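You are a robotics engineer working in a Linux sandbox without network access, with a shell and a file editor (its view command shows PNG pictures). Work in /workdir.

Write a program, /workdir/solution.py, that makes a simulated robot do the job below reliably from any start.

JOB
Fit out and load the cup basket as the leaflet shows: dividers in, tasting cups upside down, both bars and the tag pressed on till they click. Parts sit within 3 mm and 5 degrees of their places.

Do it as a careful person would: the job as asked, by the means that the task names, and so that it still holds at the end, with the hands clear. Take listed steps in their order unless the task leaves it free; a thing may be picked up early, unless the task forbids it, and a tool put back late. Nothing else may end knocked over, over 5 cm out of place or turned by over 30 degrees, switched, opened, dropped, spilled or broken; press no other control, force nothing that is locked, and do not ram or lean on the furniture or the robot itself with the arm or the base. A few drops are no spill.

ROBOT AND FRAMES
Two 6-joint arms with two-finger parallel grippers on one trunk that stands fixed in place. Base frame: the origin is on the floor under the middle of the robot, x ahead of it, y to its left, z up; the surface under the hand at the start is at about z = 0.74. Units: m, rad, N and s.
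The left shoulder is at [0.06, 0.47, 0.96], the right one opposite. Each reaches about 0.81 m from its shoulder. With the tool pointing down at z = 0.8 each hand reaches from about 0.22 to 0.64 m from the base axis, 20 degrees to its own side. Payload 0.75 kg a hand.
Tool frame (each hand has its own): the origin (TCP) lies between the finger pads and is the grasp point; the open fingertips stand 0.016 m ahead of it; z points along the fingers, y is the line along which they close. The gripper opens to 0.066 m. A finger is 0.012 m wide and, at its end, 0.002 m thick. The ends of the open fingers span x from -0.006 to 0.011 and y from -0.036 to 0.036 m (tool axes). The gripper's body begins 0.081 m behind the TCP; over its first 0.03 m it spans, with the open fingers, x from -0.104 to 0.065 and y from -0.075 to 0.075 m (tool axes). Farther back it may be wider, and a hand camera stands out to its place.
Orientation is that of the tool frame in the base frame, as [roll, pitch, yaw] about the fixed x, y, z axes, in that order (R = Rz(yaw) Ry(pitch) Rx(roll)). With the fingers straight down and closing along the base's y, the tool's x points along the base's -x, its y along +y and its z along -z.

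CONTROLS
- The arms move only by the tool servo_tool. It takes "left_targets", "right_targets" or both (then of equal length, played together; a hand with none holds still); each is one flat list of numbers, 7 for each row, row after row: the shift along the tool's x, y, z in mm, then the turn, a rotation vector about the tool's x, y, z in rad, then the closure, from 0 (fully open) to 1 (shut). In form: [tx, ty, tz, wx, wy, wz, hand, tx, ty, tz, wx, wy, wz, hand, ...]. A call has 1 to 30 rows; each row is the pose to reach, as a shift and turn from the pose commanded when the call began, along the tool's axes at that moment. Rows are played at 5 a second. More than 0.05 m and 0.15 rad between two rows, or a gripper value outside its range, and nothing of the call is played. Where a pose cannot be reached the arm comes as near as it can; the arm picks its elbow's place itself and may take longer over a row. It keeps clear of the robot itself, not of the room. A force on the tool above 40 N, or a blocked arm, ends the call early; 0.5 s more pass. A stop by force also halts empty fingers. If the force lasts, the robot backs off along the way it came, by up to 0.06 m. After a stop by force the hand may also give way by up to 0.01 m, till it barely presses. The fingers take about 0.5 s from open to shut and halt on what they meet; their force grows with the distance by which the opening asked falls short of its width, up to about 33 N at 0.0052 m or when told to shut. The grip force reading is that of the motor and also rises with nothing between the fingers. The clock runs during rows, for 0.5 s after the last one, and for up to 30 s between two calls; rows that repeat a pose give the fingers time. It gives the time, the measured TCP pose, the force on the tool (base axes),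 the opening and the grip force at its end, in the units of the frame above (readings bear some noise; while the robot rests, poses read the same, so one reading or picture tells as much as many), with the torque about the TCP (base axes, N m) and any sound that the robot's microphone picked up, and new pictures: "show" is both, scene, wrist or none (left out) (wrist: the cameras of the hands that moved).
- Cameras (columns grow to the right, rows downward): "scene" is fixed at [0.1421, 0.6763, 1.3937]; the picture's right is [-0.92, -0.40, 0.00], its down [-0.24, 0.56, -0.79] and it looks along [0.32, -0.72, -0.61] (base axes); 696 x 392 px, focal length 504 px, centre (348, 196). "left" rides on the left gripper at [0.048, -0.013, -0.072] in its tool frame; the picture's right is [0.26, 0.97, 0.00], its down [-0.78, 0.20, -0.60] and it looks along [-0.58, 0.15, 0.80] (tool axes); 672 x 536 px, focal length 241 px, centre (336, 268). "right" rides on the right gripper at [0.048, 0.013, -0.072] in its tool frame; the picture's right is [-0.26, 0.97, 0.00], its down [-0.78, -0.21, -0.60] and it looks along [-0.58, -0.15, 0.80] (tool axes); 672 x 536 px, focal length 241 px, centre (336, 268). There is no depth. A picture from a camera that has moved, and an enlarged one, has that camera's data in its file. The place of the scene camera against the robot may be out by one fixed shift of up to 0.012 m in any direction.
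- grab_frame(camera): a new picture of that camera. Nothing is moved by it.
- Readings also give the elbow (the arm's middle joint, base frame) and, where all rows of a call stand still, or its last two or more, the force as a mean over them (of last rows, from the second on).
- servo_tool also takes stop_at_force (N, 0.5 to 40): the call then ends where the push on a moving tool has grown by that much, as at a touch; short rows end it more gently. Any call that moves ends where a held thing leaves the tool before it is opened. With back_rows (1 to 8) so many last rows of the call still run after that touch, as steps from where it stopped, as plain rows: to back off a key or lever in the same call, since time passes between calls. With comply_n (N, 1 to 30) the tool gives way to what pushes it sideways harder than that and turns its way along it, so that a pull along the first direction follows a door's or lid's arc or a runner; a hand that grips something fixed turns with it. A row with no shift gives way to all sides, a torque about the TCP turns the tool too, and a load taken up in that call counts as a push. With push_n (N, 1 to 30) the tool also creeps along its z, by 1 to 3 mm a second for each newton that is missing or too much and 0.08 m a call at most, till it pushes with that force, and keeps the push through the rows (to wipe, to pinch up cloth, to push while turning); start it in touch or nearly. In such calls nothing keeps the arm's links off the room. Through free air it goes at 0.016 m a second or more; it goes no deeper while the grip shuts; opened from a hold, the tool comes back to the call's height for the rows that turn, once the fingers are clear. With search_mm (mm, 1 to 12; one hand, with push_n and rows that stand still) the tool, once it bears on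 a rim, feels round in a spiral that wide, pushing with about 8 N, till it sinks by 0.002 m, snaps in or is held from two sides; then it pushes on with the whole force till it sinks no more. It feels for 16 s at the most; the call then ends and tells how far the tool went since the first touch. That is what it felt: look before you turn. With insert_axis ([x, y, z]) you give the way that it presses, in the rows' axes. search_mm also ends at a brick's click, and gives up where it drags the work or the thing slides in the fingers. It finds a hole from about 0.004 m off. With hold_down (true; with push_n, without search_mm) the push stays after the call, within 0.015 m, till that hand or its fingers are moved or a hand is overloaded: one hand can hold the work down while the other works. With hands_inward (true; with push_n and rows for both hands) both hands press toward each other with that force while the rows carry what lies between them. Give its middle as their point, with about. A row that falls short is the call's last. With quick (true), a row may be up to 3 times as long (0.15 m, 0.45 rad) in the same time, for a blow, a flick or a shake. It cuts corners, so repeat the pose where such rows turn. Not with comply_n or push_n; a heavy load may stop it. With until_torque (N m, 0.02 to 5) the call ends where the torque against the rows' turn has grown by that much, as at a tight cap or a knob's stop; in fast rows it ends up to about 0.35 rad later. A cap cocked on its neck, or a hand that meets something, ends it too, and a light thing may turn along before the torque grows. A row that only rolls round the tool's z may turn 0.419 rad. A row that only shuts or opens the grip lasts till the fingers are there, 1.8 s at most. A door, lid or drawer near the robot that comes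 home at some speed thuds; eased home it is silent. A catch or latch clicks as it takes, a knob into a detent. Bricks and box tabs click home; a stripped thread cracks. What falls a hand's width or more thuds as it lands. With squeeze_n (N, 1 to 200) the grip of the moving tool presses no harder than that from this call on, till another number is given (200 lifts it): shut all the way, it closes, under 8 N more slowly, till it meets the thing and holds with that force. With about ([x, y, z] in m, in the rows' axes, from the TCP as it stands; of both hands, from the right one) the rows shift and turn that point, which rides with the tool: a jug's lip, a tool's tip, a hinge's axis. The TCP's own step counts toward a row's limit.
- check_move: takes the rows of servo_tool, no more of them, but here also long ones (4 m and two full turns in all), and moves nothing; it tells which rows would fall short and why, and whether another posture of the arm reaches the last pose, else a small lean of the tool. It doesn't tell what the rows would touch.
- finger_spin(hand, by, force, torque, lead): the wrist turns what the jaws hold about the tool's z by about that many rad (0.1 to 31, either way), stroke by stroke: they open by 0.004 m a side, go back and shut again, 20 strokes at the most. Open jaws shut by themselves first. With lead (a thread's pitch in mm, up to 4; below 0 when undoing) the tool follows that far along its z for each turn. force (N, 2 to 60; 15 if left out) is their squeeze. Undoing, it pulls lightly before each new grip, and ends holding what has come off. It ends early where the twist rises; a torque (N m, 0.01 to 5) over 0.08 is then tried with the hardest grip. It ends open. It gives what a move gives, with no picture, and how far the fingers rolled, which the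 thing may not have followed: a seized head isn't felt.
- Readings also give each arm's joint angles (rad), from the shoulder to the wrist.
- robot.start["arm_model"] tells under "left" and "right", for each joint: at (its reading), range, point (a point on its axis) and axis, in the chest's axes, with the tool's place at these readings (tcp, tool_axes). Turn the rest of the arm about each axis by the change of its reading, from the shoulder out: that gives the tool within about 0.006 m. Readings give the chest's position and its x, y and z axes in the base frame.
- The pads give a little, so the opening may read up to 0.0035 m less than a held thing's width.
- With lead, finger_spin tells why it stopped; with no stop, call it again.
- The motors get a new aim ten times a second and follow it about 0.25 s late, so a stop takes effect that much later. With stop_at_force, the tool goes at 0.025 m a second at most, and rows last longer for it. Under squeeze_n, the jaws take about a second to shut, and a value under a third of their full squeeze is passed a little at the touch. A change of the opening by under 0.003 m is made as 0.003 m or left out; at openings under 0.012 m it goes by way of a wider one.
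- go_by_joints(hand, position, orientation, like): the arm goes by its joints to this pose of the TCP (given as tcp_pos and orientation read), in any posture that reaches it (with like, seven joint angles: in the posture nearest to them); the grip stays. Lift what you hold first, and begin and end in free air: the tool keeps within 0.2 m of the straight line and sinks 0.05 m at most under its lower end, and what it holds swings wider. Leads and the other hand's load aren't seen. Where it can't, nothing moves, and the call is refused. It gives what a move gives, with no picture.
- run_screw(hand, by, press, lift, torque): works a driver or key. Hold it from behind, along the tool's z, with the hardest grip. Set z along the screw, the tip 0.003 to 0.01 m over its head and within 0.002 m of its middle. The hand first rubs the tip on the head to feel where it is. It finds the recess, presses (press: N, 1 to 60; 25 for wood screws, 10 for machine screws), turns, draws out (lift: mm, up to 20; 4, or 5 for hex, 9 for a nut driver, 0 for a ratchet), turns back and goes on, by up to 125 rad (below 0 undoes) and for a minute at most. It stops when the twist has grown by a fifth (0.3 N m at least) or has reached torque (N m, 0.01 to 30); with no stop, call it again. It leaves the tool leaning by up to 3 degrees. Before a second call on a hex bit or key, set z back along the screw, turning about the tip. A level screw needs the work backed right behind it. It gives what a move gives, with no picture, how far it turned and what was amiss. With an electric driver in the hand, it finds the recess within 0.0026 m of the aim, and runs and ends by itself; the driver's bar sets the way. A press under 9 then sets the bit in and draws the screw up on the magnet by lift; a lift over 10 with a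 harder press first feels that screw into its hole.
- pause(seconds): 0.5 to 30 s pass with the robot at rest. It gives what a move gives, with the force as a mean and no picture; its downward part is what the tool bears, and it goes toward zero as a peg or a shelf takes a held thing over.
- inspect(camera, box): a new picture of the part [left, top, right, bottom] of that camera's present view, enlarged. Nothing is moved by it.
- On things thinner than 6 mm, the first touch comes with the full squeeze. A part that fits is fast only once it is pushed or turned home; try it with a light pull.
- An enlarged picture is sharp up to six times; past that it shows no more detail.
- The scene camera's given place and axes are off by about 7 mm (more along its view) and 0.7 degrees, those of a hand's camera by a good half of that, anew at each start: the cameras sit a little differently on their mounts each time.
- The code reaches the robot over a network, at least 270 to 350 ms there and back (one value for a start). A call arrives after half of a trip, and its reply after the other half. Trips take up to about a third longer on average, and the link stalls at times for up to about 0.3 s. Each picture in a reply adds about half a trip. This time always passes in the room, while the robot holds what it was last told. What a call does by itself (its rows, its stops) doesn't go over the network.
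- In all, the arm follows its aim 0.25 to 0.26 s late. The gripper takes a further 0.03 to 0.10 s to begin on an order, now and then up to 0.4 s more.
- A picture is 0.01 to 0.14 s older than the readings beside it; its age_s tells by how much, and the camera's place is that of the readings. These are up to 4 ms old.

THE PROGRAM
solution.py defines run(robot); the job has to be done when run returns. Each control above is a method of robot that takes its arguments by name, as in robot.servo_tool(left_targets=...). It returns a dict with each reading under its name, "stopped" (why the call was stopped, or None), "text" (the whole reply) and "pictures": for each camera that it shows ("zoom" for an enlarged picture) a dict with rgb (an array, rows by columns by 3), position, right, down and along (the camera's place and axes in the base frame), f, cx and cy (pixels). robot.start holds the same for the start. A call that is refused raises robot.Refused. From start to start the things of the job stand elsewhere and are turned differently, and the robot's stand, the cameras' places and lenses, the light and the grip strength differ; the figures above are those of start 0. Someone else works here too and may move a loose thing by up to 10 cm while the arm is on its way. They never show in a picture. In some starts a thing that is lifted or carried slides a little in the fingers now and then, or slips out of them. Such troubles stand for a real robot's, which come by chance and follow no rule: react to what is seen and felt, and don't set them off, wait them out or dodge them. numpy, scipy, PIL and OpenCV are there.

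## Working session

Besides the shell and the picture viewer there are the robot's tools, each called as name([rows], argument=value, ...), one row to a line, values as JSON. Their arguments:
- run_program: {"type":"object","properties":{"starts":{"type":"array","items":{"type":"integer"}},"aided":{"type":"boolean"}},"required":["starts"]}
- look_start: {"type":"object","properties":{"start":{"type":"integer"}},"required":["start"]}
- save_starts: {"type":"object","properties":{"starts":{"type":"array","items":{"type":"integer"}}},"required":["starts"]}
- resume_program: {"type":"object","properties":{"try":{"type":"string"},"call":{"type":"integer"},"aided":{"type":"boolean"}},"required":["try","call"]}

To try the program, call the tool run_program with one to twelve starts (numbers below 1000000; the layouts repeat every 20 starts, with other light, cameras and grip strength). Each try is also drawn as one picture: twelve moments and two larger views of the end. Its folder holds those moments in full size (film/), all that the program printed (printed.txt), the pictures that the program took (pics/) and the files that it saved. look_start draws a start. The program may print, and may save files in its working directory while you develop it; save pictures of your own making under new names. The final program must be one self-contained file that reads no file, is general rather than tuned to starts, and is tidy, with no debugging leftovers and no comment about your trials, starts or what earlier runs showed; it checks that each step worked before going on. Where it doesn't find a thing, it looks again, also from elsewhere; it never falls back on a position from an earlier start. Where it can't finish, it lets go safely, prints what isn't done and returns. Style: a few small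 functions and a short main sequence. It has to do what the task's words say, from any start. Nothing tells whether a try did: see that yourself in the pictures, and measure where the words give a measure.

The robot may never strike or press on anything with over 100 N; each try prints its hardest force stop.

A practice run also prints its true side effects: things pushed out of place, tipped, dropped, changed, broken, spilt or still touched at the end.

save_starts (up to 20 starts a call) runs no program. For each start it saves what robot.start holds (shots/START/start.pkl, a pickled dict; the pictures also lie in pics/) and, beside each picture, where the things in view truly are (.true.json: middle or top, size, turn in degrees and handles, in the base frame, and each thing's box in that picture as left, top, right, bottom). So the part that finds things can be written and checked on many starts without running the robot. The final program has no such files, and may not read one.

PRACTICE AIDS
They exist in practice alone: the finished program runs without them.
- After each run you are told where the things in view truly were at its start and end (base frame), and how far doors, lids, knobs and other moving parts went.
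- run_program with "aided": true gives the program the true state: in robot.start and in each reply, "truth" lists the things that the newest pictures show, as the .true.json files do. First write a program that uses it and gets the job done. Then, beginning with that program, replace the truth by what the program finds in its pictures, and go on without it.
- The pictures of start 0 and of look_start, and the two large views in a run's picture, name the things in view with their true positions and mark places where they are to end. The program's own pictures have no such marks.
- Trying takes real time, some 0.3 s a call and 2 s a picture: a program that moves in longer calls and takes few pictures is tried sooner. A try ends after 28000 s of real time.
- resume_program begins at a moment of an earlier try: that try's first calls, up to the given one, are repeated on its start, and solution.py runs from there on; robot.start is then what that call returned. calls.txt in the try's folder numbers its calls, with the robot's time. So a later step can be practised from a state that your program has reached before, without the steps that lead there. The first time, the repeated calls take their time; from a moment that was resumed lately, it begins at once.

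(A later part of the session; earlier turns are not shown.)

```bash
cd /workdir; cat src/p0_head.py src/p1_shapes.py src/p2_vision.py
```

```text
"""Fit out and load the cup basket: dividers, cups, bars and tag.

Lengths are in mm and poses are 4 x 4 matrices. Things are measured by fitting the edges of
their shapes to the hand cameras' pictures; the idle hand watches the working one.
"""
import collections
import functools
import itertools

import cv2
import numpy as np
from scipy.optimize import least_squares
from scipy.spatial import ConvexHull
from scipy.spatial.transform import Rotation

inv, norm, rad = np.linalg.inv, np.linalg.norm, np.radians


class Trouble(Exception):
    """A step that did not work."""


# ---------------------------------------------------------------- poses

def pose(shift=(0, 0, 0), turn=(0, 0, 0)):
    T = np.eye(4)
    T[:3, :3], T[:3, 3] = cv2.Rodrigues(np.array(turn, float))[0], shift
    return T


def poses(twists):
    """Many poses at once, from rows of a shift and a rotation vector."""
    T = np.tile(np.eye(4), (len(twists), 1, 1))
    T[:, :3, :3], T[:, :3, 3] = Rotation.from_rotvec(twists[:, 3:]).as_matrix(), twists[:, :3]
    return T


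def flat(x=0, y=0, z=0, yaw=0):
    return pose((x, y, z), (0, 0, yaw))


def twist(T):
    """The shift and the rotation vector of a pose."""
    return np.r_[T[:3, 3], Rotation.from_matrix(T[:3, :3]).as_rotvec()]


def carry(T, points):
    return np.asarray(points) @ T[:3, :3].T + T[:3, 3]


def heading(T):
    return np.arctan2(-T[0, 1], T[1, 1])


def unit(v):
    return v / (norm(v, axis=-1, keepdims=True) + 1e-12)


def ramp(value, low, high):
    return np.clip((value - low) / (high - low), 0, 1)

# ---------------------------------------------------------------- shapes

def box(xs, ys, zs):
    return np.array(list(itertools.product(xs, ys, zs)), float)


def rounded(xs, ys, zs, radius):
    """A box with rounded edges."""
    corners, ball = box(xs, ys, zs), unit(box((0, 1), (0, 1), (0, 1))[1:])
    return (corners[:, None] + radius * np.sign(corners - corners.mean(0))[:, None] * (ball - 1)).reshape(-1, 3)


def sheet(*outline):
    """A piece of divider, from its corners along y and z."""
    return np.array([(x, y, z) for x in (-2, 2) for y, z in outline], float)


def mirrored(*pieces):
    return [piece * (1, side, 1) for piece in pieces for side in (-1, 1)]


def circle(radius, z):
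    angle = np.arange(36) * np.pi / 18
    return np.c_[radius * np.cos(angle), radius * np.sin(angle), np.full(36, z)]


def hole(middle, a, b, normal):
    """The four sides of a hole with half widths a and b, as marks."""
    corners = np.add(middle, np.array([[-1, -1], [1, -1], [1, 1], [-1, 1]]) @ [a, b])
    return [(.85 * p + .15 * q, .15 * p + .85 * q, normal) for p, q in zip(corners, np.roll(corners, 1, 0))]


class Shape:
    """Convex pieces and marks on them, kept as planes and edge points. The key is a plainer shape to search by."""

    def __init__(self, colour, pieces, marks=(), step=2.5, key=None):
        hulls = [ConvexHull(piece) for piece in pieces]
        planes = [np.unique(hull.equations.round(6), axis=0) for hull in hulls]
        self.colour, self.key = colour, key or self
        self.planes, self.firsts = np.vstack(planes), np.cumsum([0, *map(len, planes[:-1])])
        edges = [(a, b, n, n, -1) for a, b, n in marks]
        for k, hull in enumerate(hulls):
            normals = hull.equations[:, :3]
            for (i, corner), j in np.ndenumerate(hull.neighbors):
                if i < j and normals[i] @ normals[j] < .99999:
                    edges.append((*hull.points[np.delete(hull.simplices[i], corner)], normals[i], normals[j], k))
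        a, b, n1, n2, owner = (np.array(column) for column in zip(*edges))
        lengths = norm(b - a, axis=1)
        at = np.arange(step / 2, lengths.sum(), step)
        i = np.searchsorted(lengths.cumsum(), at)
        points = b[i] + (a - b)[i] * ((lengths.cumsum()[i] - at) / lengths[i])[:, None]
        buried = (self.distances(points) < .01) & (owner[i, None] != np.arange(len(pieces))) & (owner[i, None] >= 0)
        self.points, i = points[~buried.any(1)], i[~buried.any(1)]
        self.along, self.faces, self.outward = unit(b - a)[i], np.stack([n1[i], n2[i]]), unit(n1 + n2)[i]
        self.lengthwise = (abs(self.along[:, 1]) > .9) & (abs(self.points[:, 1]) < .9 * self.points[:, 1].max())
        self.sharp = (owner[i] < 0) | ((n1 * n2).sum(1)[i] < .3)

    def distances(self, points):
        """For each point and piece, about how far the point lies outside it."""
        return np.maximum.reduceat(points @ self.planes[:, :3].T + self.planes[:, 3], self.firsts, 1)

    def hides(self, points, eye):
        """Which points lie behind one of the pieces."""
        near, far = (p @ self.planes[:, :3].T + self.planes[:, 3] + .05 for p in (points, eye))
        cuts = near / (near - far + 1e-9)
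        enter = np.maximum.reduceat(np.where(near >= far, cuts, -1), self.firsts, 1)
        leave = np.minimum.reduceat(np.where(near < far, cuts, 1), self.firsts, 1)
        return ((enter > 0) & (enter < leave)).any(1)

    def edges_from(self, eye, i=slice(None)):
        """Which points lie on the outline and which on a crease that faces the eye."""
        first, second = (eye @ n[i].T > (n[i] * self.points[i]).sum(1) for n in self.faces)
        return first != second, first & second & self.sharp[i]


def basket_shape():
    """The basket's x runs away from the tag's holder, its y along the bars; heights count from its feet's tops."""
    pieces, marks = [box((-72, 72), (-108, 108), (0, 4))], []
    for s in (-1, 1):
        pieces += [box((s * 72, s * 76), (-112, 112), (0, 40)), box((-72, 72), (s * 108, s * 112), (0, 40)),
                   box((-103, -89), (s * 16.4, s * 20.7), (3, 29.4))]
        for k in (-1, 1):
            x = 36 * k
            pieces += [box((k * 2.3, k * 5.6), (s * 103, s * 108), (4, 38.6)),
                       box((x - 13.5, x + 13.5), (s * 112, s * 124), (0, 67)),
                       box((x - 13.5, x + 13.5), (s * 119.9, s * 124), (67, 78))]
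            for m in (-1, 1):
                pieces += [box((s * 67, s * 72), (x + m * 2.3, x + m * 5.6), (4, 38.6)),
                           box((x + m * 9.3, x + m * 13.5), (s * 109.6, s * 119.9), (67, 74.3))]
        for y in (-72, 0, 72):
            for i, j in itertools.product((-20, 0, 20), range(-22, 23, 11)):
                marks += hole((36 * s + i, y + j, 4), (7.8, 0, 0), (0, 2.8, 0), (0, 0, 1))
            for j, (x, side) in itertools.product((-18, -6, 6, 18), ((76, 1), (71.9, -1))):
                marks += hole((s * x, y + j, 23.3), (0, 3, 0), (0, 0, 8.75), (s * side, 0, 0))
    pieces += [box((-105, -76), (-21, 21), (0, 3)), box((-97.9, -94.3), (-16.4, 16.4), (3, 26.4))]
    blocks = [box((-76, 76), (-112, 112), (0, 40)), box((-104, -76), (-21, 21), (0, 31)),
              *mirrored(*(box((x - 13.5, x + 13.5), (112, 124), (0, 78)) for x in (-36, 36)))]
    feet = (0, 0, 3.5)
    return Shape('blue', np.add(pieces, feet), [(a + feet, b + feet, normal) for a, b, normal in marks], 3.5,
                 Shape('blue', np.add(blocks, feet)))


def cup_shape(R=28.5, r=24.5, H=62.8, b0=9.5, b1=13.7, e=4.2):
    band = [(p, q, unit(p * (1, 1, 0))) for z in (b0, b1) for ring in [circle(R + (r - R) * z / (H - e), z)]
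            for p, q in zip(ring, np.roll(ring, 1, 0))]
    rings = ((R, 0), (r, H - e), (r - .3 * e, H - .3 * e), (r - e, H))
    return Shape('cream', [np.vstack([circle(r, z) for r, z in rings])], band)


def long_shape(L=107.5, H=41.5, S=20.3, c=3):
    return Shape(None, [sheet((-L, S), (-L, c), (c - L, 0), (L - c, 0), (L, c), (L, S)),
                        sheet((-33.6, S), (-33.6, H - 2), (-31.6, H), (31.6, H), (33.6, H - 2), (33.6, S))]
                 + mirrored(sheet((38.4, S), (38.4, H - 2), (40.4, H), (L, H), (L, S))), step=1.5)


def short_shape(L=71.4, H=41.5, S=21, c=3):
    return Shape(None, [sheet((-L, S), (-L, H), (L, H), (L, S))]
                 + mirrored(sheet((2.4, S), (2.4, 2), (4.4, 0), (L - c, 0), (L, c), (L, S))), step=1.5)


def bar_shape(w=9, L=119, H=17.8, r=2.2):
    return Shape('orange', [rounded((-w, w), (-L, L), (0, H), r)])


def tag_shape(w=7.5, L=16, H=27.8, l=12, r=1.4):
    return Shape('green', [rounded((-w, w), (-L, L), (l, H), r)]
                 + [box((s * 2.2, s * w), (-L, L), (0, l)) for s in (-1, 1)], step=1)


def rack_shape(w=46.5, L=60.3, H=3):
    return Shape('dark', [box((-w, w), (-L, L), (0, H))])


def finger(side, length):
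    """The corners of a finger's wedge, from its tip back by the given length."""
    tip, back = box((-.9, 8.6), (0, side * 2.5), [16]), box((-9.8, 13.9), (side * 2.4, side * 12.6), [-9])
    return np.vstack([tip, tip + (back - tip) * length / 25])


@functools.lru_cache
def hand_shape(side, gap):
    """The fingers, the camera and the gripper's body."""
    return Shape(None, [finger(s, 97) + (0, s * gap / 2, 0) for s in (-1, 1)]
                 + [box((39, 65), (-26 * side, 0), (-93, -67)), box((-104, 45), (-75, 75), (-200, -81))], step=6)


BASKET, CUP, LONG, SHORT = basket_shape(), cup_shape(), long_shape(), short_shape()
RACK, BAR, TAG = rack_shape(), bar_shape(), tag_shape()
FINGERTIPS = Shape('dark', [finger(s, 25) + (0, 33 * s, 0) for s in (-1, 1)], step=1)



# ---------------------------------------------------------------- seeing

class Thing:
    """A shape at a pose in its holder's frame."""

    def __init__(self, shape, T, holder=None):
        self.shape, self.T, self.holder = shape, T, holder

    def world(self):
        return self.holder.world() @ self.T if self.holder else self.T


def colour_cast(picture):
    """How a camera tints grey, from a picture of the mostly grey room."""
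    rgb = picture['rgb'].reshape(-1, 3).astype(np.float32)
    logs = np.log(rgb[(rgb.min(1) > 60) & (rgb.max(1) < 245)] + 8)
    return np.median(logs - logs.mean(1, keepdims=True), 0)


class View:
    """A picture, its camera, and how much each pixel has each colour."""

    def __init__(self, picture, camera, cast):
        self.camera, self.f = camera, picture['f']
        self.centre = np.array([picture['cx'], picture['cy']]) - .5
        rgb = cv2.GaussianBlur(picture['rgb'].astype(np.float32), (0, 0), .8)
        self.image = np.sqrt(rgb / 255 + .01)
        self.clear = np.pad(np.ones(np.subtract(rgb.shape[:2], 8), np.uint8), 4)
        r, g, b = np.moveaxis(np.log(rgb + 8) - cast, 2, 0)
        grey = (r + g + b) / 3
        self.colours = {'blue': ramp(b - r, .25, .55), 'green': ramp(g - np.maximum(r, b), .12, .3),
                        'orange': ramp(r - g, .22, .42) * ramp(r - b, .5, .8), 'dark': ramp(grey, 5.1, 4.1),
                        'cream': ramp((r + g) / 2 - b, .02, .12) * ramp(abs(r - g), .25, .15) * ramp(grey, 3.8, 4.2),
                        'light': grey}

    def relative(self, thing):
        return inv(self.camera.world()) @ thing.world()

    def pixels(self, points):
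        """Where points in the camera's frame show."""
        return self.centre + self.f * points[..., :2] / np.maximum(points[..., 2:], 1)

    def blank(self, corners):
        """Rule out what lies behind a convex body, given in the camera's frame."""
        outline = cv2.convexHull(np.clip(self.pixels(corners), -2e4, 2e4).astype(np.int32))
        cv2.fillConvexPoly(self.clear, outline, 0)
        cv2.polylines(self.clear, [outline], True, 0, int(4 + self.f / 60))

    def shows(self, pixels):
        u, v = np.moveaxis(np.clip(pixels, 0, np.subtract(self.clear.shape[::-1], 1)).astype(int), -1, 0)
        return self.clear[v, u] > 0

    def sample(self, pixels, colour=None):
        image = self.colours[colour] if colour else self.image
        return cv2.remap(image, pixels.astype(np.float32), None, cv2.INTER_LINEAR, borderMode=cv2.BORDER_REPLICATE)


def visible_edges(view, thing, scene):
    """The indices of the thing's edge points that are in sight, and which of them are on its outline."""
    shape, C = thing.shape, view.relative(thing)
    outline, crease = shape.edges_from(inv(C)[:3, 3])
    i = np.flatnonzero((outline | crease) & view.shows(view.pixels(carry(C, shape.points))))
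    for other in {thing, *scene}:
        D = inv(view.relative(other))
        if other.shape.distances(D[None, :3, 3]).min() > 0:
            i = i[~other.shape.hides(carry(D @ C, shape.points[i]), D[:3, 3])]
    return i, outline[i]


def match_edges(view, thing, scene, reach):
    """Look across each visible edge point, by up to reach mm, for an edge in the picture."""
    shape, C = thing.shape, view.relative(thing)
    i, outline = visible_edges(view, thing, scene)
    points = carry(C, shape.points[i])
    at, zoom = view.pixels(points), view.f / points[:, 2]
    along = unit(view.pixels(points + shape.along[i] @ C[:3, :3].T) - at)
    across = along[:, ::-1] * (-1, 1)
    across *= np.sign(((view.pixels(points + shape.outward[i] @ C[:3, :3].T) - at) * across).sum(1) + 1e-9)[:, None]
    if not len(i):
        return i, at, across, zoom, np.zeros(0, bool)
    step = np.maximum(reach * zoom, 2)[:, None] / 12
    offsets, half = np.arange(-13, 14) * step, np.maximum(step, .8)

    def profile(shift, colour=None):
        line = at[:, None] + (offsets + shift)[..., None] * across[:, None]
        return sum(view.sample(line + k * along[:, None], colour) for k in (-1, 0, 1)) / 3

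    contrast = norm(profile(half) - profile(-half), axis=2)
    merit = np.minimum(contrast, .1) * np.exp(-1.5 * (np.arange(-13, 14) / 12) ** 2)
    if shape.colour:
        inner, outer = profile(-half - 1.5, shape.colour), profile(half + 1.5, shape.colour)
        merit *= .15 + ramp(np.where(outline[:, None], 1.2 * inner - outer, np.maximum(inner, outer)), .05, .5)
    before, here, after = contrast[:, :-2], contrast[:, 1:-1], contrast[:, 2:]
    merit = merit[:, 1:-1] * (here >= before) * (here > after) * (here > .015)
    peak = (np.arange(len(i)), merit.argmax(1))
    fine = (before - after)[peak] / (2 * np.minimum((before - 2 * here + after)[peak], -1e-9))
    found = merit[peak] > 0
    offset = np.where(found, peak[1] - 12 + fine, 0)[:, None] * step
    return i, at + offset * across, across, zoom, found


def fit(views, spreads, scene=(), reaches=(4, 2.5, 1.5, 1)):
    """Move things and cameras, each by about its spread, till the things' edges lie on the pictures'.

    Gives for each thing the share of its edge points that ended on an edge: at its ends, and along its length.
    """
    things, starts = [thing for thing in spreads if thing.shape], [thing.T for thing in spreads]
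    scale = np.ravel(list(spreads.values()))
    state, free = np.zeros(len(scale)), np.flatnonzero(scale)

    def errors(state):
        for thing, T, part in zip(spreads, starts, (state * scale).reshape(-1, 2, 3)):
            thing.T = T @ pose(*part)
        return np.concatenate([((view.pixels(carry(view.relative(thing), thing.shape.points[i])) - at) * across).sum(1)
                               / (.3 + .2 * reach * zoom) for view, thing, i, at, across, zoom, _ in sights])

    for reach in reaches:
        sights = [(view, thing, *match_edges(view, thing, scene, reach)) for view in views for thing in things]
        trust = np.concatenate([sight[-1] * min(1, 150 / (1 + sight[-1].sum())) for sight in sights])
        for _ in range(3):
            error = errors(state)
            slopes = np.array([errors(state + 1e-4 * np.eye(len(state))[k]) - error for k in free]) / 1e-4
            weighted = slopes * trust / (1 + error ** 2)
            state[free] -= np.linalg.solve(weighted @ slopes.T + np.eye(len(free)), weighted @ error + state[free])
        good = (abs(errors(state)) < 1.2) & (trust > 0)
    group = np.concatenate([2 * things.index(thing) + thing.shape.lengthwise[i] for _, thing, i, *_ in sights])
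    hits, counts = (np.bincount(group, weights, 2 * len(things)) for weights in (good, None))
    return (hits / np.maximum(counts, 8)).reshape(-1, 2)


def rate(view, shape, places, width):
    """How well the shape's outline parts its colour from the rest at each of many places."""
    C, shape = inv(view.camera.world()) @ places, shape.key
    i = np.arange(0, len(shape.points), 1 + len(shape.points) // 400)
    scores = []
    for part in np.array_split(C, 1 + len(C) // 2000):
        outline = shape.edges_from(inv(part)[:, :3, 3], i)[0]
        inner, outer = (view.pixels((shape.points[i] + side * shape.outward[i]) @ part[:, :3, :3].transpose(0, 2, 1)
                                    + part[:, None, :3, 3]) for side in (-width, width))
        step = view.sample(inner, shape.colour) - view.sample(outer, shape.colour)
        step = step if shape.colour else 8 * norm(step, axis=2)
        scores.append((np.clip(step, -1, 1) * outline * view.shows(outer)).sum(1) / np.maximum(outline.sum(1), 1))
    return np.concatenate(scores)


def seek(views, shape, T, spread, widths):
    """The best-rated place near T, by drawing ever closer round the best of many random places."""
    random, mean, root = np.random.default_rng(0), np.zeros(6), np.diag(spread)
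    for width in widths:
        twists = mean + random.normal(size=(1500, 6)) @ root
        scores = sum(rate(view, shape, T @ poses(twists), width) for view in views)
        best = twists[np.argsort(scores - .003 * norm(twists / np.add(spread, 1e-9), axis=1) ** 2)[-40:]]
        mean = best.mean(0)
        root = 1.2 * np.linalg.qr((best - mean) / len(best) ** .5, 'r')
    return T @ pose(mean[:3], mean[3:])


def locate(views, thing, spread, scene):
    """Fit a thing from where it is thought to be, else from likely places ever farther off; gives how well."""
    start, world, fits = thing.T, thing.world(), []
    for width in (0, 1, 2, 3):
        if width:
            thing.T = start @ inv(world) @ seek(views, thing.shape, world, np.multiply(spread, width), (3, 2.5, 2, 1.5, 1))
        fits.append((fit(views, {thing: spread}, scene, (4, 3, 2, 1.5, 1)).min() - .1 * (width > 0), thing.T))
        if fits[-1][0] > .65:
            break
    support, thing.T = max(fits, key=lambda fitted: fitted[0])
    return support


def scan(views, shape, middle, half, basket, count):
    """Up to count places, best first, where the shape seems to stand on the table round the middle."""
    size = np.ptp(shape.points, axis=0)
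    step = np.clip(size[1] / 20, 4, 8)
    xs, ys = (np.arange(m - h, m + h, step) for m, h in zip(middle, half))
    spots = box(xs, ys, [middle[2]]).reshape(len(xs), len(ys), 3)
    tinted = np.zeros(spots.shape[:2], bool)
    for view, side in itertools.product(views, (-.2, .2)):
        at = view.pixels(carry(inv(view.camera.world()), spots + size * (side, 0, .5)))
        tinted |= view.shows(at) & (view.sample(at, shape.colour) > .4)
    if basket:
        tinted &= (abs(carry(inv(basket.T), spots)) > (80, 120, 999)).any(2)
    yaws = [0] if shape is CUP else np.arange(-np.pi / 2, np.pi / 2, 3 * step / size[1])
    if not tinted.any():
        return []
    places = poses(np.array([(*spot, 0, 0, yaw) for spot in spots[tinted] for yaw in yaws]))
    scores = sum(rate(view, shape, places, step) for view in views)
    found = []
    while len(found) < count and scores.max() > .15:
        found.append(seek(views, shape, places[scores.argmax()], (step, step, 0, 0, 0, 3 * step / size[1]), (step, 3, 2)))
        scores[shape.distances(carry(inv(found[-1]), places[:, :3, 3])).min(1) < 15] = 0
    return found
```

```bash
cd /workdir; cat src/p3_arm.py src/p4_bench.py
```

```text
# ---------------------------------------------------------------- arms

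UPPER_ARM, FOREARM, WRIST, ELBOW_OFFSET, REACH = 305.85, 300., 199.8, .196, 598
TOOL_AXES = pose(turn=(0, np.pi / 2, 0))
LEVERS, STIFFNESS = np.array([650, 650, 400, 200, 200, 120]), np.array([200, 210, 175, 50, 70, 50])


def shoulder(side):
    return np.array([60, 470 * side, 960.])


def forward(side, q):
    """The tool's pose for waist, shoulder, elbow, forearm roll, wrist pitch and wrist roll."""
    return (pose(shoulder(side), (0, 0, q[0])) @ pose(turn=(0, q[1] + ELBOW_OFFSET, 0))
            @ pose((0, 0, UPPER_ARM), (0, q[2] - ELBOW_OFFSET - np.pi / 2, 0)) @ pose((FOREARM, 0, 0), (q[3], 0, 0))
            @ pose(turn=(0, q[4], 0)) @ pose((WRIST, 0, 0), (q[5], 0, 0)) @ TOOL_AXES)


def wrist_from_shoulder(side, T):
    return T[:3, 3] - WRIST * T[:3, 2] - shoulder(side)


def inverse(side, T, reach=UPPER_ARM + FOREARM - .01):
    """The joints for a pose or, where it is out of reach, for the nearest one with the same axes."""
    w = wrist_from_shoulder(side, T)
    bend = np.arccos((min(norm(w), reach) ** 2 - UPPER_ARM ** 2 - FOREARM ** 2) / (2 * UPPER_ARM * FOREARM))
    lean = np.arctan2(norm(w[:2]), w[2]) - np.arctan2(FOREARM * np.sin(bend), UPPER_ARM + FOREARM * np.cos(bend))
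    waist = np.arctan2(w[1], w[0])
    M = inv(flat(yaw=waist) @ pose(turn=(0, lean + bend - np.pi / 2, 0))) @ T @ TOOL_AXES.T
    return np.array([waist, lean - ELBOW_OFFSET, bend + ELBOW_OFFSET, np.arctan2(M[1, 0], -M[2, 0]),
                     np.arccos(M[0, 0]), np.arctan2(M[0, 1], M[0, 2])])


def tool_pose(point, azimuth, tilt):
    """Fingers down, leaning by tilt toward the azimuth (degrees), with the camera trailing."""
    return flat(*point, rad(azimuth)) @ pose(turn=(0, np.pi - rad(tilt), 0))


def between(A, B, step):
    """Poses on the straight way from A to B, at most step mm apart."""
    swing, shift = heading(B) - heading(A), (B - A)[:3, 3]
    turn = twist(inv(flat(yaw=swing) @ A) @ B)[3:]
    count = int(max(norm(shift), 250 * (abs(swing) + norm(turn))) / step) + 1
    return [flat(*A[:3, 3] + shift * k, swing * k) @ pose(-A[:3, 3]) @ A @ pose(turn=turn * k)
            for k in np.arange(1, count + 1) / count]


class Arm:
    """One arm, its hand and its camera. Poses are true ones: the joints' offsets are allowed for."""

    def __init__(self, robot, name):
        self.robot, self.name, self.side = robot, name, 1 if name == 'left' else -1
        self.lens, self.cast = robot.start['pictures'][name], colour_cast(robot.start['pictures'][name])
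        axes = Rotation.from_euler('xyz', (-36.65, 0, 90 - 14.85 * self.side), degrees=True)
        self.mount = pose((48.4, -12.8 * self.side, -72.6), axes.as_rotvec())
        self.hand, self.rest = Thing(None, np.eye(4)), tool_pose((300, 380 * self.side, 1030), -20 * self.side, 5)
        self.offsets, self.opening, self.command, self.clicks = np.zeros(6), 66, None, 0
        self.read(robot.start)

    def read(self, reply):
        turn = Rotation.from_euler('xyz', reply[self.name + '_orientation']).as_rotvec()
        self.reading = inverse(self.side, pose(np.multiply(reply[self.name + '_tcp_pos'], 1000), turn))
        self.gap, self.posture = reply[self.name + '_finger_gap'] * 1000, reply[self.name + '_joint angles']
        self.hand.T = forward(self.side, self.reading + self.offsets)
        self.hand.shape = hand_shape(self.side, round(self.gap))
        self.clicks += any(word in reply['text'] for word in ('snap', 'click'))

    def slack(self, q):
        """Gravity and friction make a joint rest anywhere in a band: its middle and half width."""
        out = norm(wrist_from_shoulder(self.side, forward(self.side, q))[:2])
        return np.array([0, -.043 * out, -11, 0, -1, 0]) / 1000, np.array([5, 6 + .016 * out, 9, 4, 3, 5]) / 1000

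    def joints(self, T):
        """What the joints read when the tool is truly at T."""
        return inverse(self.side, T, REACH) - self.offsets

    def swing(self, T):
        """Go by the joints; after this the robot's commanded pose is known."""
        self.command = self.joints(T) + self.slack(self.joints(T))[0]
        T = forward(self.side, self.command)
        self.read(self.robot.go_by_joints(hand=self.name, position=(T[:3, 3] / 1000).tolist(), like=self.posture,
                                          orientation=Rotation.from_matrix(T[:3, :3]).as_euler('xyz').tolist()))

    def send(self, rows, **options):
        """Play up to 30 poses; gives why the call was stopped, if it was."""
        origin = inv(forward(self.side, self.command))
        targets = [float(value) for T in rows for value in (*twist(origin @ T), 1 - self.opening / 66)]
        reply = self.robot.servo_tool(**{self.name + '_targets': targets}, **options)
        self.read(reply)
        self.command = self.reading if reply['stopped'] else inverse(self.side, rows[-1])
        return reply['stopped']

    def play(self, commands, **options):
        """Play joint commands; after a stop, rise into free air and take up the commanded pose anew."""
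        path = [forward(self.side, q) for q in [self.command, *commands]]
        rows = [row for A, B in zip(path, path[1:]) for row in between(A, B, 35)]
        for first in range(0, len(rows), 30):
            stopped = self.send(rows[first:first + 30], **options)
            if stopped:
                self.send([flat(z=z) @ forward(self.side, self.command) for z in range(12, 73, 12)])
                self.swing(self.hand.T)
                raise Trouble(stopped)

    def move(self, *goals, step=28, **options):
        """Go through the goals on straight lines, leading each joint by its slack."""
        joints = [self.joints(T) for A, B in zip([self.hand.T, *goals], goals) for T in between(A, B, step)]
        commands, lead = [], 0
        for before, q in zip([self.reading, *joints], joints):
            (middle, half), lead = self.slack(q), np.clip(lead + (q - before) * LEVERS, -1, 1)
            commands.append(q + middle + lead * half)
        self.play(commands + [commands[-1]] * 2 + [q + middle], **options)

    def off(self, T):
        """How far the tool is from T; its height counts less, a turn as at the end of a bar."""
        return max(norm((self.hand.T - T)[:3, 3] * (1, 1, .6)), 110 * norm(twist(inv(self.hand.T) @ T)[3:]))

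    def settle(self, T, within=1., tries=4):
        """Nudge the joints till the tool is at T."""
        goal, extra = self.joints(T), np.zeros((3, 6))
        middle, half = self.slack(goal)
        for _ in range(tries):
            if self.off(T) < within:
                break
            short = goal - self.reading
            way = (np.sign(short) * (abs(short) * LEVERS > .4)).astype(int)
            self.play([goal + middle + way * half + extra[way, range(6)]] * 3 + [goal + middle])
            extra[way, range(6)] += abs(way) * np.clip(goal - self.reading, -.25 * half, .25 * half)

    def press(self, T, force):
        """Bear straight down with the fingertips, by sending each joint on by its share of the load."""
        q, tip = self.joints(T), (4, 0, 12)
        rise = np.array([carry(forward(self.side, q + step) - forward(self.side, q), tip)[2] for step in np.eye(6) / 1000])
        self.play([q + self.slack(q)[0] - k * force * rise / STIFFNESS for k in (.2, .4, .6, .8, 1, 1, 1, 1, .6, .3, .1)])

    def grip(self, opening, **options):
        self.opening = opening
        self.play([self.command] * 5, **options)

    def travel(self, T, height, back=np.inf):
        """Go to T by way of the given height, first drawing back to x = back."""
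        here, there = (flat(z=max(0, height - P[2, 3])) @ P for P in (self.hand.T, T))
        self.move(here, flat(x=min(0, back - here[0, 3])) @ here, there, T)

    def aim(self, point, azimuth, tilt, distance):
        """The pose from which the camera sees a point just past the fingertips; the azimuth is toward the other arm."""
        camera = tool_pose(point, -azimuth * self.side, tilt) @ pose(np.multiply((.14, 0, -.99), distance))
        return camera @ pose(-self.mount[:3, 3])

    def look(self, points=None, margin=0):
        """A view of everything, or enlarged round the given points."""
        camera = Thing(None, self.hand.T @ self.mount)
        if points is None:
            picture = self.robot.grab_frame(camera=self.name)['pictures'][self.name]
        else:
            corners = box(*zip(points.min(0) - margin, points.max(0) + margin))
            size, seen = np.array(self.lens['rgb'].shape[1::-1]), carry(inv(camera.T), corners)
            seen = np.clip(size / 2 + self.lens['f'] * seen[:, :2] / np.maximum(seen[:, 2:], 10), 0, size)
            half = size / 2 * np.clip((np.ptp(seen, axis=0) / size).max(), .25, .98)
            middle = np.clip((seen.min(0) + seen.max(0)) / 2, half, size - half)
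            window = np.r_[middle - half, middle + half].round().astype(int).tolist()
            picture = self.robot.inspect(camera=self.name, box=window)['pictures']['zoom']
        view = View(picture, camera, self.cast)
        for s in (-1, 1):
            view.blank(carry(inv(self.mount), finger(s, 85) + (0, s * self.gap / 2, 0)))
        return view

    def find_fingers(self):
        """Set the camera's mount by where the open fingertips show, against one background after another."""
        for azimuth in (0, 45, 90):
            self.move(self.aim((480, 150 * self.side, 740), azimuth, 0, 280))
            camera, picture = Thing(None, self.mount), self.robot.grab_frame(camera=self.name)
            views = [View(p, camera, self.cast) for p in (self.lens, picture['pictures'][self.name])]
            camera.T = inv(seek(views, FINGERTIPS, np.eye(4), (4, 4, 6, 0, 0, 0), (3, 2, 1))) @ camera.T
            spreads = {Thing(FINGERTIPS, np.eye(4)): np.zeros(6), camera: (2.5, 2.5, 5, .004, .004, .004)}
            if fit(views, spreads, (), (2, 1, .5))[0, 0] > .38:
                self.mount = camera.T
                return
        raise Trouble(f'the {self.name} fingertips are not seen')


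# ---------------------------------------------------------------- the bench

def around(T, half, top):
    """The corners of a box that stands round a pose."""
    return carry(T, box((-half[0], half[0]), (-half[1], half[1]), (0, top)))


def sight_basket(view, middle, half):
    """The basket's pose as one view from an uncalibrated arm shows it, or None."""
    for T in scan([view], BASKET, middle, half, None, 2):
        T = seek([view], BASKET, T, (10, 10, 12, .06, .06, .08), (8, 6, 5, 4, 3, 3, 2, 2))
        basket = Thing(BASKET, T)
        if fit([view], {basket: (5, 5, 5, .03, .03, .03)}, (), (4, 3, 2, 2, 1.5, 1, 1, .7)).mean() > .5:
            return basket.T


def reconcile(arms, sightings):
    """Set the joints' offsets so that all sightings show one basket, flat on the table; gives its pose."""
    spread = np.r_[rad([2, .3, .3, 4, 2, 3]), .5, .5, .7, rad([.3] * 3)]

    def errors(state):
        for arm, part in zip(arms, state[4:].reshape(2, 12) * spread):
            arm.offsets, arm.skew = part[:6], pose(part[6:9], part[9:])
        misses = [twist(inv(flat(*state[:4])) @ forward(arm.side, q + arm.offsets) @ arm.skew @ seen)
                  for arm, q, seen in sightings]
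        return np.r_[np.ravel(np.divide(misses, (.7, .7, .7, .002, .002, .002))), (state[2] - 740) / 5, state[4:]]

    state = least_squares(errors, np.r_[550, 0, 740, np.zeros(25)], loss='soft_l1', f_scale=2).x
    errors(state)
    return flat(*state[:4])


def calibrate(arms):
    """Look at the basket from several sides with each hand, and learn where the hands truly are."""
    sightings, basket = [], None
    for arm in arms:
        arm.find_fingers()
        count = 0
        for azimuth, tilt, distance in ((40, 25, 380), (65, 35, 330), (90, 28, 250), (5, 30, 250), (45, 10, 300),
                                        (75, 15, 380), (20, 20, 350)):
            middle = (560, 60, 740) if basket is None else basket[:3, 3]
            arm.move(arm.aim(middle, azimuth, tilt, distance))
            view = arm.look(around(basket, (150, 170), 70) if count else None)
            T = sight_basket(view, middle, (80, 80) if count else (200, 250))
            if T is not None:
                sightings.append((arm, arm.reading, inv(arm.hand.T) @ T))
                basket, count = reconcile(arms, sightings), count + 1
                arm.hand.T = forward(arm.side, arm.reading + arm.offsets)
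            if count == 4:
                break
        else:
            raise Trouble('the basket is not found')
        arm.move(arm.rest)
    for arm in arms:
        arm.mount = arm.skew @ arm.mount
    return basket
```

```bash
cd /workdir; cat src/p5_job.py; cat src/x_hooks.py
```

```text
# ---------------------------------------------------------------- the parts

def grips(width, points, azimuths=(90,), tilts=(10, 16, 22, 27, 32, 37, 42), rolls=(0,)):
    """Ways to pinch a part with the fingertips: what each costs, the width held and the tool's pose on the part."""
    return [((tilt / 22) ** 2 + norm(point[:2]) / 30 + abs(roll) / 3, width,
             pose(point, (0, rad(roll), 0)) @ tool_pose((0, 0, 0), azimuth, tilt) @ pose((-3.8, 0, -14)))
            for point, azimuth, tilt, roll in itertools.product(points, azimuths, tilts, rolls)]


def turns(count):
    return [flat(yaw=2 * np.pi * k / count) for k in range(count)]


# depth: how far a part sinks from where it first meets anything; rough: grips that only serve to bring it nearer
Kind = collections.namedtuple('Kind', 'name shape grips depth clicks turns squeeze rough', defaults=(False, turns(2), 200, []))
LONG_DIVIDER = Kind('long divider', LONG, grips(4, [(0, -y, 27) for y in (0, 12, 52, 66)]), 38)
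SHORT_DIVIDER = Kind('short divider', SHORT, grips(4, [(0, -y, 27) for y in (20, 30, 42)]), 42)
TASTING_CUP = Kind('cup', CUP, grips(50, [(0, 0, 50)]), 42, False, turns(24), 18, grips(50, [(0, 0, 50)], tilts=(48, 55)))
HOLDING_BAR = Kind('bar', BAR, grips(18, [(0, -y, 8) for y in (0, 20, 36, 55, 72, 86)]), 11, True,
                   rough=grips(18, [(0, -y, 13) for y in (40, 90)], tilts=(20, 32), rolls=(-26, -15, 15, 26)))
NAME_TAG = Kind('tag', TAG, grips(15, [(0, 0, 21.5)]) + grips(32, [(0, 0, 22.5)], [0]), 16, True,
                rough=grips(15, [(0, 0, 20)], tilts=(0,)))
BASKET_WALL = Kind('basket', BASKET, grips(4, [(-74, y, 31) for y in (-85, -60, 60, 85)], (-90, 90)), 0, turns=turns(1))
Plan = collections.namedtuple('Plan', 'cost arm width grip start end')

STEPS = ([(LONG_DIVIDER, flat(z=7.8))] + [(SHORT_DIVIDER, flat(0, y, 7.8, np.pi / 2)) for y in (36, -36)]
         + [(TASTING_CUP, flat(x, y, 8)) for y in (-72, 0, 72) for x in (-36, 36)]
         + [(HOLDING_BAR, flat(x, 0, 70.9)) for x in (-36, 36)] + [(NAME_TAG, flat(-96, 0, 20.2))])


def refind(views, thing, scene):
    """Fit a thing that stands about where it was; gives whether it is there."""
    return locate(views, thing, (3, 3, .5, 0, 0, .025 * (thing.shape is not CUP)), scene) > .3


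def align(views, basket, part, scene):
    """Fit the basket and a part in or over it, in the frame of the first view; gives whether both are there."""
    spreads = {basket: (3, 3, 1.5, .005, .005, .02), views[1].camera: (2, 2, 2, .006, .006, .006)}
    fit(views, spreads, scene, (5, 4, 3, 2))
    spreads[part] = (2, 3, 3, .04, .04, 0) if part.shape is CUP else (1, 3, 3, .05, .02, .015)
    locate(views, part, spreads[part], scene)
    return fit(views, spreads, scene, (1.5, 1)).min() > .25


def seated(misses, limit):
    """Whether a part whose points are so far from their places is in place."""
    return norm(misses.mean(0)) < limit and abs(misses[:, 2]).max() < 2.5


class Bench:
    """The arms and what is known of the things on the table."""

    def __init__(self, robot):
        self.arms, self.loose, self.fitted = [Arm(robot, 'left'), Arm(robot, 'right')], [], {}
        self.basket = self.rack = self.table = self.edge = self.stands = None

    def scene(self):
        return [self.basket, self.rack, *self.loose, *self.fitted.values()]

    def other(self, arm):
        return self.arms[arm is self.arms[0]]

    def park(self, arm):
        if arm.off(arm.rest) > 20:
            arm.travel(arm.rest, self.table + 160)

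    def level(self, thing):
        thing.T = flat(*thing.T[:2, 3], self.table, heading(thing.T))

    def survey(self):
        """Find the basket, the table's front edge and all loose things."""
        views, (x, y, z) = [], self.basket.T[:3, 3]
        for arm in self.arms:
            self.park(self.other(arm))
            for dx, dy, *way in ((-60, 290, 90, 0, 380), (-170, 140, 0, 0, 380), (-175, 0, 90, 12, 260)):
                arm.travel(arm.aim((x + dx, y + dy * arm.side, z), *way), z + 160)
                views.append(arm.look())
        refind(views, self.basket, self.fitted.values())
        self.level(self.basket)
        self.loose = []
        for shape in (CUP, BAR, TAG, RACK):
            count = 1 if shape is RACK else sum(kind.shape is shape for step, (kind, _) in enumerate(STEPS) if step not in self.fitted)
            area = ((x - 175, y, z), (130, 170)) if shape is RACK else ((480, y, z), (300, 480))
            found = scan(views, shape, *area, self.basket, count + 2) if count else []
            found.sort(key=lambda T: -sum(rate(view, shape, T[None], 2.5)[0] for view in views))
            self.loose += [Thing(shape, T) for T in found[:count]]
        self.rack = self.loose.pop()
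        for thing in [self.rack, *self.loose]:
            refind(views, thing, self.scene())
        if len(self.fitted) < 3:
            dividers = [Thing(shape, self.rack.T @ flat(dx, 0, 5)) for shape, dx in ((SHORT, -34), (SHORT, 34), (LONG, 0))]
            self.loose += [thing for thing in dividers if refind(views, thing, self.scene() + dividers)]
        if self.edge is None:
            line = self.rack.T[:3, 3] - np.outer(np.arange(55, 200, 4), (1, 0, 0))
            at = [view.pixels(carry(inv(view.camera.T), line)) for view in views]
            drops = sum(np.diff(view.sample(p[None], 'light')[0]) * view.shows(p)[1:] * view.shows(p)[:-1] for view, p in zip(views, at))
            self.edge = line[drops.argmin(), 0]

    def room(self, points, but=()):
        """How far the points keep from all things but the given ones."""
        near = points[points[:, 2] < self.table + 110]
        return min([20] + [thing.shape.distances(carry(inv(thing.world()), near)).min(initial=20)
                           for thing in self.scene() if thing not in but and norm(near - thing.world()[:3, 3], axis=1).min(initial=999) < 160])

    def strain(self, arm, T, opening, but=()):
        """How awkward a pose is for the hand; infinite where it is out of reach or has no room."""
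        span = max(norm(wrist_from_shoulder(arm.side, flat(z=z) @ T)) for z in (0, 40))
        if span > REACH:
            return np.inf
        q, points = inverse(arm.side, T), carry(T, hand_shape(arm.side, opening).points)
        if q[2] > 2.6 or q[4] < .3 or abs(q[3]) > 1.5 or abs(q[5]) > 2.2:
            return np.inf
        room = min(self.room(points, but), 3 * (points[:, 2].min() - self.table))
        return np.inf if room < 2.5 else 1.5 * ramp(span, 560, REACH) + 4 * ramp(room, 7, 2.5) + abs(q[5]) / 4

    def plan(self, kind, part, start, end, rough=()):
        """The easiest way to take a part from one pose to another; its cost is infinite if there is none."""
        best = Plan(np.inf, *[None] * 5)
        for (cost, width, grip), arm in itertools.product([*kind.grips, *rough], self.arms):
            chosen = []
            for T, play in ((start, 16), (end, 8)):
                if cost < best.cost:
                    strains = [self.strain(arm, T @ turn @ grip, width + play, [part]) for turn in kind.turns]
                    cost, chosen = cost + min(strains), chosen + [kind.turns[np.argmin(strains)]]
            if cost < best.cost:
                best = Plan(cost, arm, width, grip, *chosen)
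        return best

    def halfway(self, kind, part, place):
        """A free spot on the table to which a part can be taken and from which it can be fitted."""
        spots = [flat(*(a + b) / 2, self.table, yaw) for a, b in itertools.combinations_with_replacement(self.stands, 2)
                 for yaw in ([0] if kind is TASTING_CUP else rad([-45, 0, 45, 90]))]
        spots = [T for T in spots if self.room(carry(T, part.shape.points[::3]), [part]) > 18]
        spots.sort(key=lambda T: norm((T - part.T)[:3, 3]) + norm((T - place)[:3, 3]))
        for T in spots:
            if self.plan(kind, part, T, place).cost < 9 and self.plan(kind, part, part.T, T, kind.rough).cost < np.inf:
                return T
        raise Trouble(f'the {kind.name} is out of reach')

    def free_shift(self, things, shifts):
        """The first of the shifts by which the things can slide without meeting others."""
        points = np.vstack([carry(thing.world(), thing.shape.points[::3]) for thing in things])
        return next((s for s in shifts if all(self.room(points + k * s, things) > 7 for k in (1, .7, .4))), np.zeros(3))

    def take(self, kind, part, plan):
        """Grip a part, having seen on the way down that it is still there, and just where."""
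        arm, grip = plan.arm, plan.start @ plan.grip
        self.park(self.other(arm))
        arm.opening = 66
        arm.travel(flat(z=80) @ part.world() @ grip, self.table + 150)
        for height in (24, 24, 0):
            if not refind([arm.look(carry(part.world(), part.shape.points), 25)], part, self.scene()):
                raise Trouble(f'the {kind.name} is no longer where it was')
            T, arm.opening = part.world() @ grip, min(66, plan.width + 16)
            if arm.off(flat(z=24) @ T) < 7:
                arm.move(T, step=6, stop_at_force=18)
                break
            arm.move(flat(z=40) @ T, flat(z=24) @ T, step=12)
        arm.settle(T, 2)
        arm.grip(0, squeeze_n=kind.squeeze)
        if abs(arm.gap - plan.width + 1.5) > 3:
            raise Trouble(f'the {kind.name} is not gripped')

    def let_go(self, arm):
        arm.grip(min(66, arm.gap + 9))
        arm.move(flat(z=25) @ arm.hand.T, flat(z=70) @ arm.hand.T, step=14)

    def drag(self, kind, handle, things, shifts):
        """Slide things along the table by one of them."""
        shift, plan = self.free_shift(things, shifts), self.plan(kind, handle, handle.T, handle.T)
        if norm(shift) > 8 and plan.arm:
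            self.take(kind, handle, plan)
            plan.arm.move(flat(*shift) @ plan.arm.hand.T, step=8)
            self.let_go(plan.arm)
            for thing in things:
                thing.T = flat(*shift) @ thing.T

    def draw_in(self):
        """Bring the basket within easy reach, first making room by easing the rack toward the table's edge."""
        (x, y), rack = self.basket.T[:2, 3], [self.rack, *self.loose[-3:]]
        if x > 535:
            shifts = [s for s in box(range(-45, 1, 5), range(-30, 31, 10), [0])
                      if norm(s) < 46 and rack[0].T[0, 3] + s[0] > self.edge + 32]
            shifts.sort(key=lambda s: max(0, rack[0].T[0, 3] + s[0] - 350) + .3 * norm(s))
            self.drag(LONG_DIVIDER, rack[-1], rack, shifts)
            shifts = sorted(box(range(-100, 1, 5), range(-40, 41, 10), [0]),
                            key=lambda s: max(0, x + s[0] - 515) + .6 * max(0, abs(y + s[1] - 45) - 10) + .2 * norm(s))
            self.drag(BASKET_WALL, self.basket, [self.basket], shifts)
            self.survey()

    def lift(self, kind, part, plan, end):
        """Pick a part up and hold it just over a pose."""
        self.take(kind, part, plan)
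        self.loose.remove(part)
        part.T, part.holder = inv(plan.grip), plan.arm.hand
        hover = flat(z=kind.depth + 14) @ end @ plan.end @ plan.grip
        plan.arm.travel(hover, self.table + 98 + plan.grip[2, 3], self.basket.T[0, 3])

    def watch(self, arm, part, place):
        """See with both hands how a part lies to the basket; gives how far its points are from their places."""
        watcher, basket = self.other(arm), self.basket
        if watcher.off(watcher.rest) < 20:
            watcher.move(watcher.aim(carry(basket.T, (-15, 0, 45)), 65, 35, 380))
        views = [a.look(around(basket.T, (105, 125), 95)) for a in (arm, watcher)]
        if not align(views, basket, part, [*self.scene(), part, arm.hand]):
            raise Trouble('the part is not seen at the basket')
        return carry(inv(basket.T) @ part.world() - place, part.shape.points)

    def lower(self, kind, part, arm, place):
        """Line the held part up with its place and sink it in, looking at each stage."""
        clicks, pushes = arm.clicks, 0
        for _ in range(15):
            misses = self.watch(arm, part, place)
            goal = self.basket.T @ place @ inv(part.T)
            self.level(self.basket)
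            if arm.clicks > clicks if kind.clicks else seated(misses, 1.5):
                return
            if misses[:, 2].max() < kind.depth - 2.5 and pushes < 2:
                if kind is TASTING_CUP:
                    arm.move(flat(z=8) @ goal, step=6)
                    arm.settle(flat(z=8) @ goal)
                arm.move(flat(z=-1) @ goal, step=5)
                if kind.clicks:
                    arm.press(goal, 26 + 7 * pushes)
                pushes += kind is not TASTING_CUP
            elif misses[:, 2].min() < kind.depth + 1:
                arm.move(flat(z=kind.depth + 12 - misses[:, 2].min()) @ arm.hand.T, step=10)
                pushes = 0
            else:
                arm.move(flat(z=kind.depth + 5) @ goal, step=8)
                arm.settle(flat(z=kind.depth + 5) @ goal)
                arm.move(flat(z=kind.depth - 7) @ goal, step=4)
        raise Trouble(f'the {kind.name} jams')

    def fit_part(self, step):
        kind, place = STEPS[step]
        parts, target = [thing for thing in self.loose if thing.shape is kind.shape], self.basket.T @ place
        if not parts:
            raise Trouble(f'no {kind.name} is found')
        part = min(parts, key=lambda t: -999 if norm((t.T - target)[:3, 3]) < 40 else t.T[1, 3] - norm(t.T[:3, 3] - shoulder(1)))
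        plan = self.plan(kind, part, part.T, target)
        if not plan.arm:
            spot = self.halfway(kind, part, target)
            plan = self.plan(kind, part, part.T, spot, kind.rough)
            self.lift(kind, part, plan, spot)
            plan.arm.move(flat(z=1) @ spot @ plan.end @ plan.grip, step=10)
            self.let_go(plan.arm)
            part.T, part.holder = spot @ plan.end, None
            self.loose.append(part)
            return
        self.lift(kind, part, plan, target)
        place = place @ plan.end
        self.lower(kind, part, plan.arm, place)
        part.T, part.holder = inv(self.basket.T) @ part.world(), self.basket
        self.let_go(plan.arm)
        misses = self.watch(plan.arm, part, place)
        self.level(self.basket)
        if seated(misses, 2.2):
            self.fitted[step] = part
        else:
            part.T, part.holder = part.world(), None
            self.loose.append(part)

    def recover(self):
        for arm in self.arms:
            if arm.opening == 0:
                self.let_go(arm)
        self.survey()


def prepare(bench):
    for arm in bench.arms:
        arm.swing(arm.rest)
    bench.basket = Thing(BASKET, calibrate(bench.arms))
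    bench.table = bench.basket.T[2, 3]
    bench.survey()
    bench.stands = [thing.T[:2, 3] for thing in bench.scene()[:-3]]
    bench.draw_in()


def work(bench):
    troubles = 0
    for _ in range(22):
        if len(bench.fitted) == len(STEPS) or troubles > 2:
            break
        try:
            bench.fit_part(len(bench.fitted))
        except Trouble as trouble:
            print('Trouble:', trouble)
            troubles += 1
            bench.recover()
    for arm in bench.arms:
        bench.park(arm)


def run(robot):
    bench = Bench(robot)
    prepare(bench)
    work(bench)


# ================= development hooks (not part of the final program)
import pickle,time,io,sys,traceback
np.set_printoptions(suppress=True,linewidth=200,precision=1)
_G=globals(); _N=[0]; _CALL=[0]; _PIC=[None]
_SH={id(v):k for k,v in list(_G.items()) if isinstance(v,Shape)}
_hs=hand_shape
def hand_shape(side,gap):
    s=_hs(side,gap); _SH[id(s)]=(side,gap); return s
import argparse
class _P(pickle.Pickler):
    def reducer_override(self,o):
        return (argparse.Namespace,(),o.__dict__) if isinstance(o,Thing) else NotImplemented
    def persistent_id(self,o):
        if isinstance(o,Shape): return ('S',_SH[id(o)])
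        if isinstance(o,View): return ('V',o.src,o.camera,o.cast,np.packbits(o.clear))
_vi=View.__init__
def _vinit(self,picture,camera,cast): _vi(self,picture,camera,cast); self.src,self.cast=_PIC[0],cast
View.__init__=_vinit
def _ov(v,things,scene):
    im=(255*((v.image**2-.01).clip(0,1))**.8).astype(np.uint8)
    for t,c in zip(things[::-1],((255,0,0),(255,255,0),(0,255,0))):
        i,o=visible_edges(v,t,scene); p=np.floor(v.pixels(carry(v.relative(t),t.shape.points[i]))+.5).astype(int); im[p[:,1],p[:,0]]=c
    return im
_SUP=[None]; _fit=fit
def fit(*a,**k): _SUP[0]=_fit(*a,**k); return _SUP[0]

_LOC=[0]; _loc=locate
def locate(*a): r=_loc(*a); _LOC[0]=round(100*r); return r
def _log(*a): print(f'[{_CALL[0]}]',*a,file=open('trace.txt','a'))
def _wrapv(name):
    f=_G[name]
    def g(views,*a,**k):
        things=[x for x in a if isinstance(x,Thing)]; T0=[t.T for t in things]
        if len(views)<3:
            with open(f'v{_CALL[0]:03d}_{name}.pkl','wb') as fh: _P(fh).dump((views,a,k))
        r=f(views,*a,**k)
        if len(views)<3:
            cv2.imwrite(f'v{_CALL[0]:03d}_{name}.jpg',np.hstack([_ov(v,things,a[len(things)]) for v in views])[...,::-1],[1,92])
            _log(name,r,_LOC[0],np.round(_SUP[0]*100).astype(int).ravel(),*[twist(inv(A)@t.T)*[1,1,1,57.3,57.3,57.3] for A,t in zip(T0,things)])
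        return r
    _G[name]=g
for _n in('refind','align'): _wrapv(_n)
class _R:
    def __init__(s,r): s.r=r; s.start=r.start; s.Refused=r.Refused
    def __getattr__(s,n):
        def f(**k):
            _CALL[0]+=1; r=getattr(s.r,n)(**k)
            if n in('grab_frame','inspect'): _PIC[0]=_CALL[0]
            else:
                h='left' if 'left_targets' in k or k.get('hand')=='left' else 'right'
                t=' | '.join(l for l in r['text'].split('\n') if any(w in l.lower() for w in('heard',)))
                open('log.txt','a').write(f"{_CALL[0]} {n} {h} {[(a,b) for a,b in k.items() if 'targets' not in a]} rows {len(k.get(h+'_targets',[]))//7} tcp {np.multiply(r[h+'_tcp_pos'],1000)} F {r[h+'_ft_force']} gap {r[h+'_finger_gap']} {r[h+'_gripper_force']} stopped {r['stopped']} {t}\n")
                if r['stopped'] or t: _log('stop:',str(r['stopped'])[:70],t[:100],r[h+'_ft_force']); open('texts.txt','a').write(f"--- {_CALL[0]}\n{r['text']}\n")
            return r
        return f
def _wrapm(name,desc):
    f=getattr(Bench,name)
    def g(self,*a,**k):
        try: return f(self,*a,**k)
        finally: _log(name,desc(self,*a,**k))
    setattr(Bench,name,g)
_wrapm('take',lambda b,kind,part,p:f"{kind.name} {part.world()[:2,3]} {p.arm.name} tilt {np.degrees(np.arccos(-p.grip[2,2])):.0f} g {p.grip[1,3]:.0f} w {p.width} gap {p.arm.gap:.1f}")
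_wrapm('survey',lambda b:f"B {b.basket.T[:3,3]} edge {b.edge:.0f} "+' '.join(f"{_SH[id(t.shape)]}{t.T[:2,3].round().astype(int)}" for t in b.scene()[1:] if not t.holder))
_watch=Bench.watch
def _w(self,arm,part,place):
    m=_watch(self,arm,part,place)
    _log('  miss',twist(inv(flat(*place[:3,3]))@inv(self.basket.T)@part.world()@inv(place)@flat(*place[:3,3]))*[1,1,1,57.3,57.3,57.3],'held' if part.holder is arm.hand else 'FREE',_SH[id(part.shape)],'clicks',arm.clicks)
    return m
Bench.watch=_w
class _PB(_P):
    def persistent_id(self,o):
        if isinstance(o,_R): return ('R',)
        if isinstance(o,np.ndarray) and o.size>1e5: return ('Z',o.shape)
        return _P.persistent_id(self,o)
_fp=Bench.fit_part
def _f(self,step):
    with open(f'ck{_CALL[0]:03d}.pkl','wb') as fh: _PB(fh).dump(({k:v for k,v in self.__dict__.items() if k!='arms'},[{k:v for k,v in a.__dict__.items() if k!='last'} for a in self.arms]))
    _log('STEP',step)
    return _fp(self,step)
Bench.fit_part=_f
_CK=None #CK
if _CK:
    import base64
    def prepare(bench):
        class U(pickle.Unpickler):
            def find_class(s,m,n): return (lambda:Thing(None,None)) if n=='Namespace' else super().find_class(m,n)
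            def persistent_load(s,p):
                return bench.arms[0].robot if p[0]=='R' else np.zeros(p[1],np.uint8) if p[0]=='Z' else _G[p[1]] if isinstance(p[1],str) else hand_shape(*p[1])
        b,arms=U(io.BytesIO(base64.b64decode(_CK))).load(); bench.__dict__.update(b)
        for a,d in zip(bench.arms,arms): a.__dict__.update(d)
    def _ai(self,robot,name): self.robot=robot
    Arm.__init__=_ai
_read=Arm.read; _REC=[]
def _rd(self,reply):
    _read(self,reply); self.last=reply
Arm.read=_rd
_play=Arm.play
def _pl(self,commands,**k):
    try: return _play(self,commands,**k)
    finally: _REC.append((_CALL[0],self.side,self.command,self.reading,self.last[self.name+'_ft_force'],self.last[self.name+'_wrist_torque'],commands[-2:]))
Arm.play=_pl
_run=run
_print=print
def print(*a,**k):
    _print(*a,**k)
    if not k: _log('PRINT',*a)
def run(robot):
    t0=time.process_time()
    try: _run(_R(robot))
    except Exception: _log('CRASH',traceback.format_exc()); raise
    finally: pickle.dump(_REC,open('rec.pkl','wb')); print('cpu',round(time.process_time()-t0))
```

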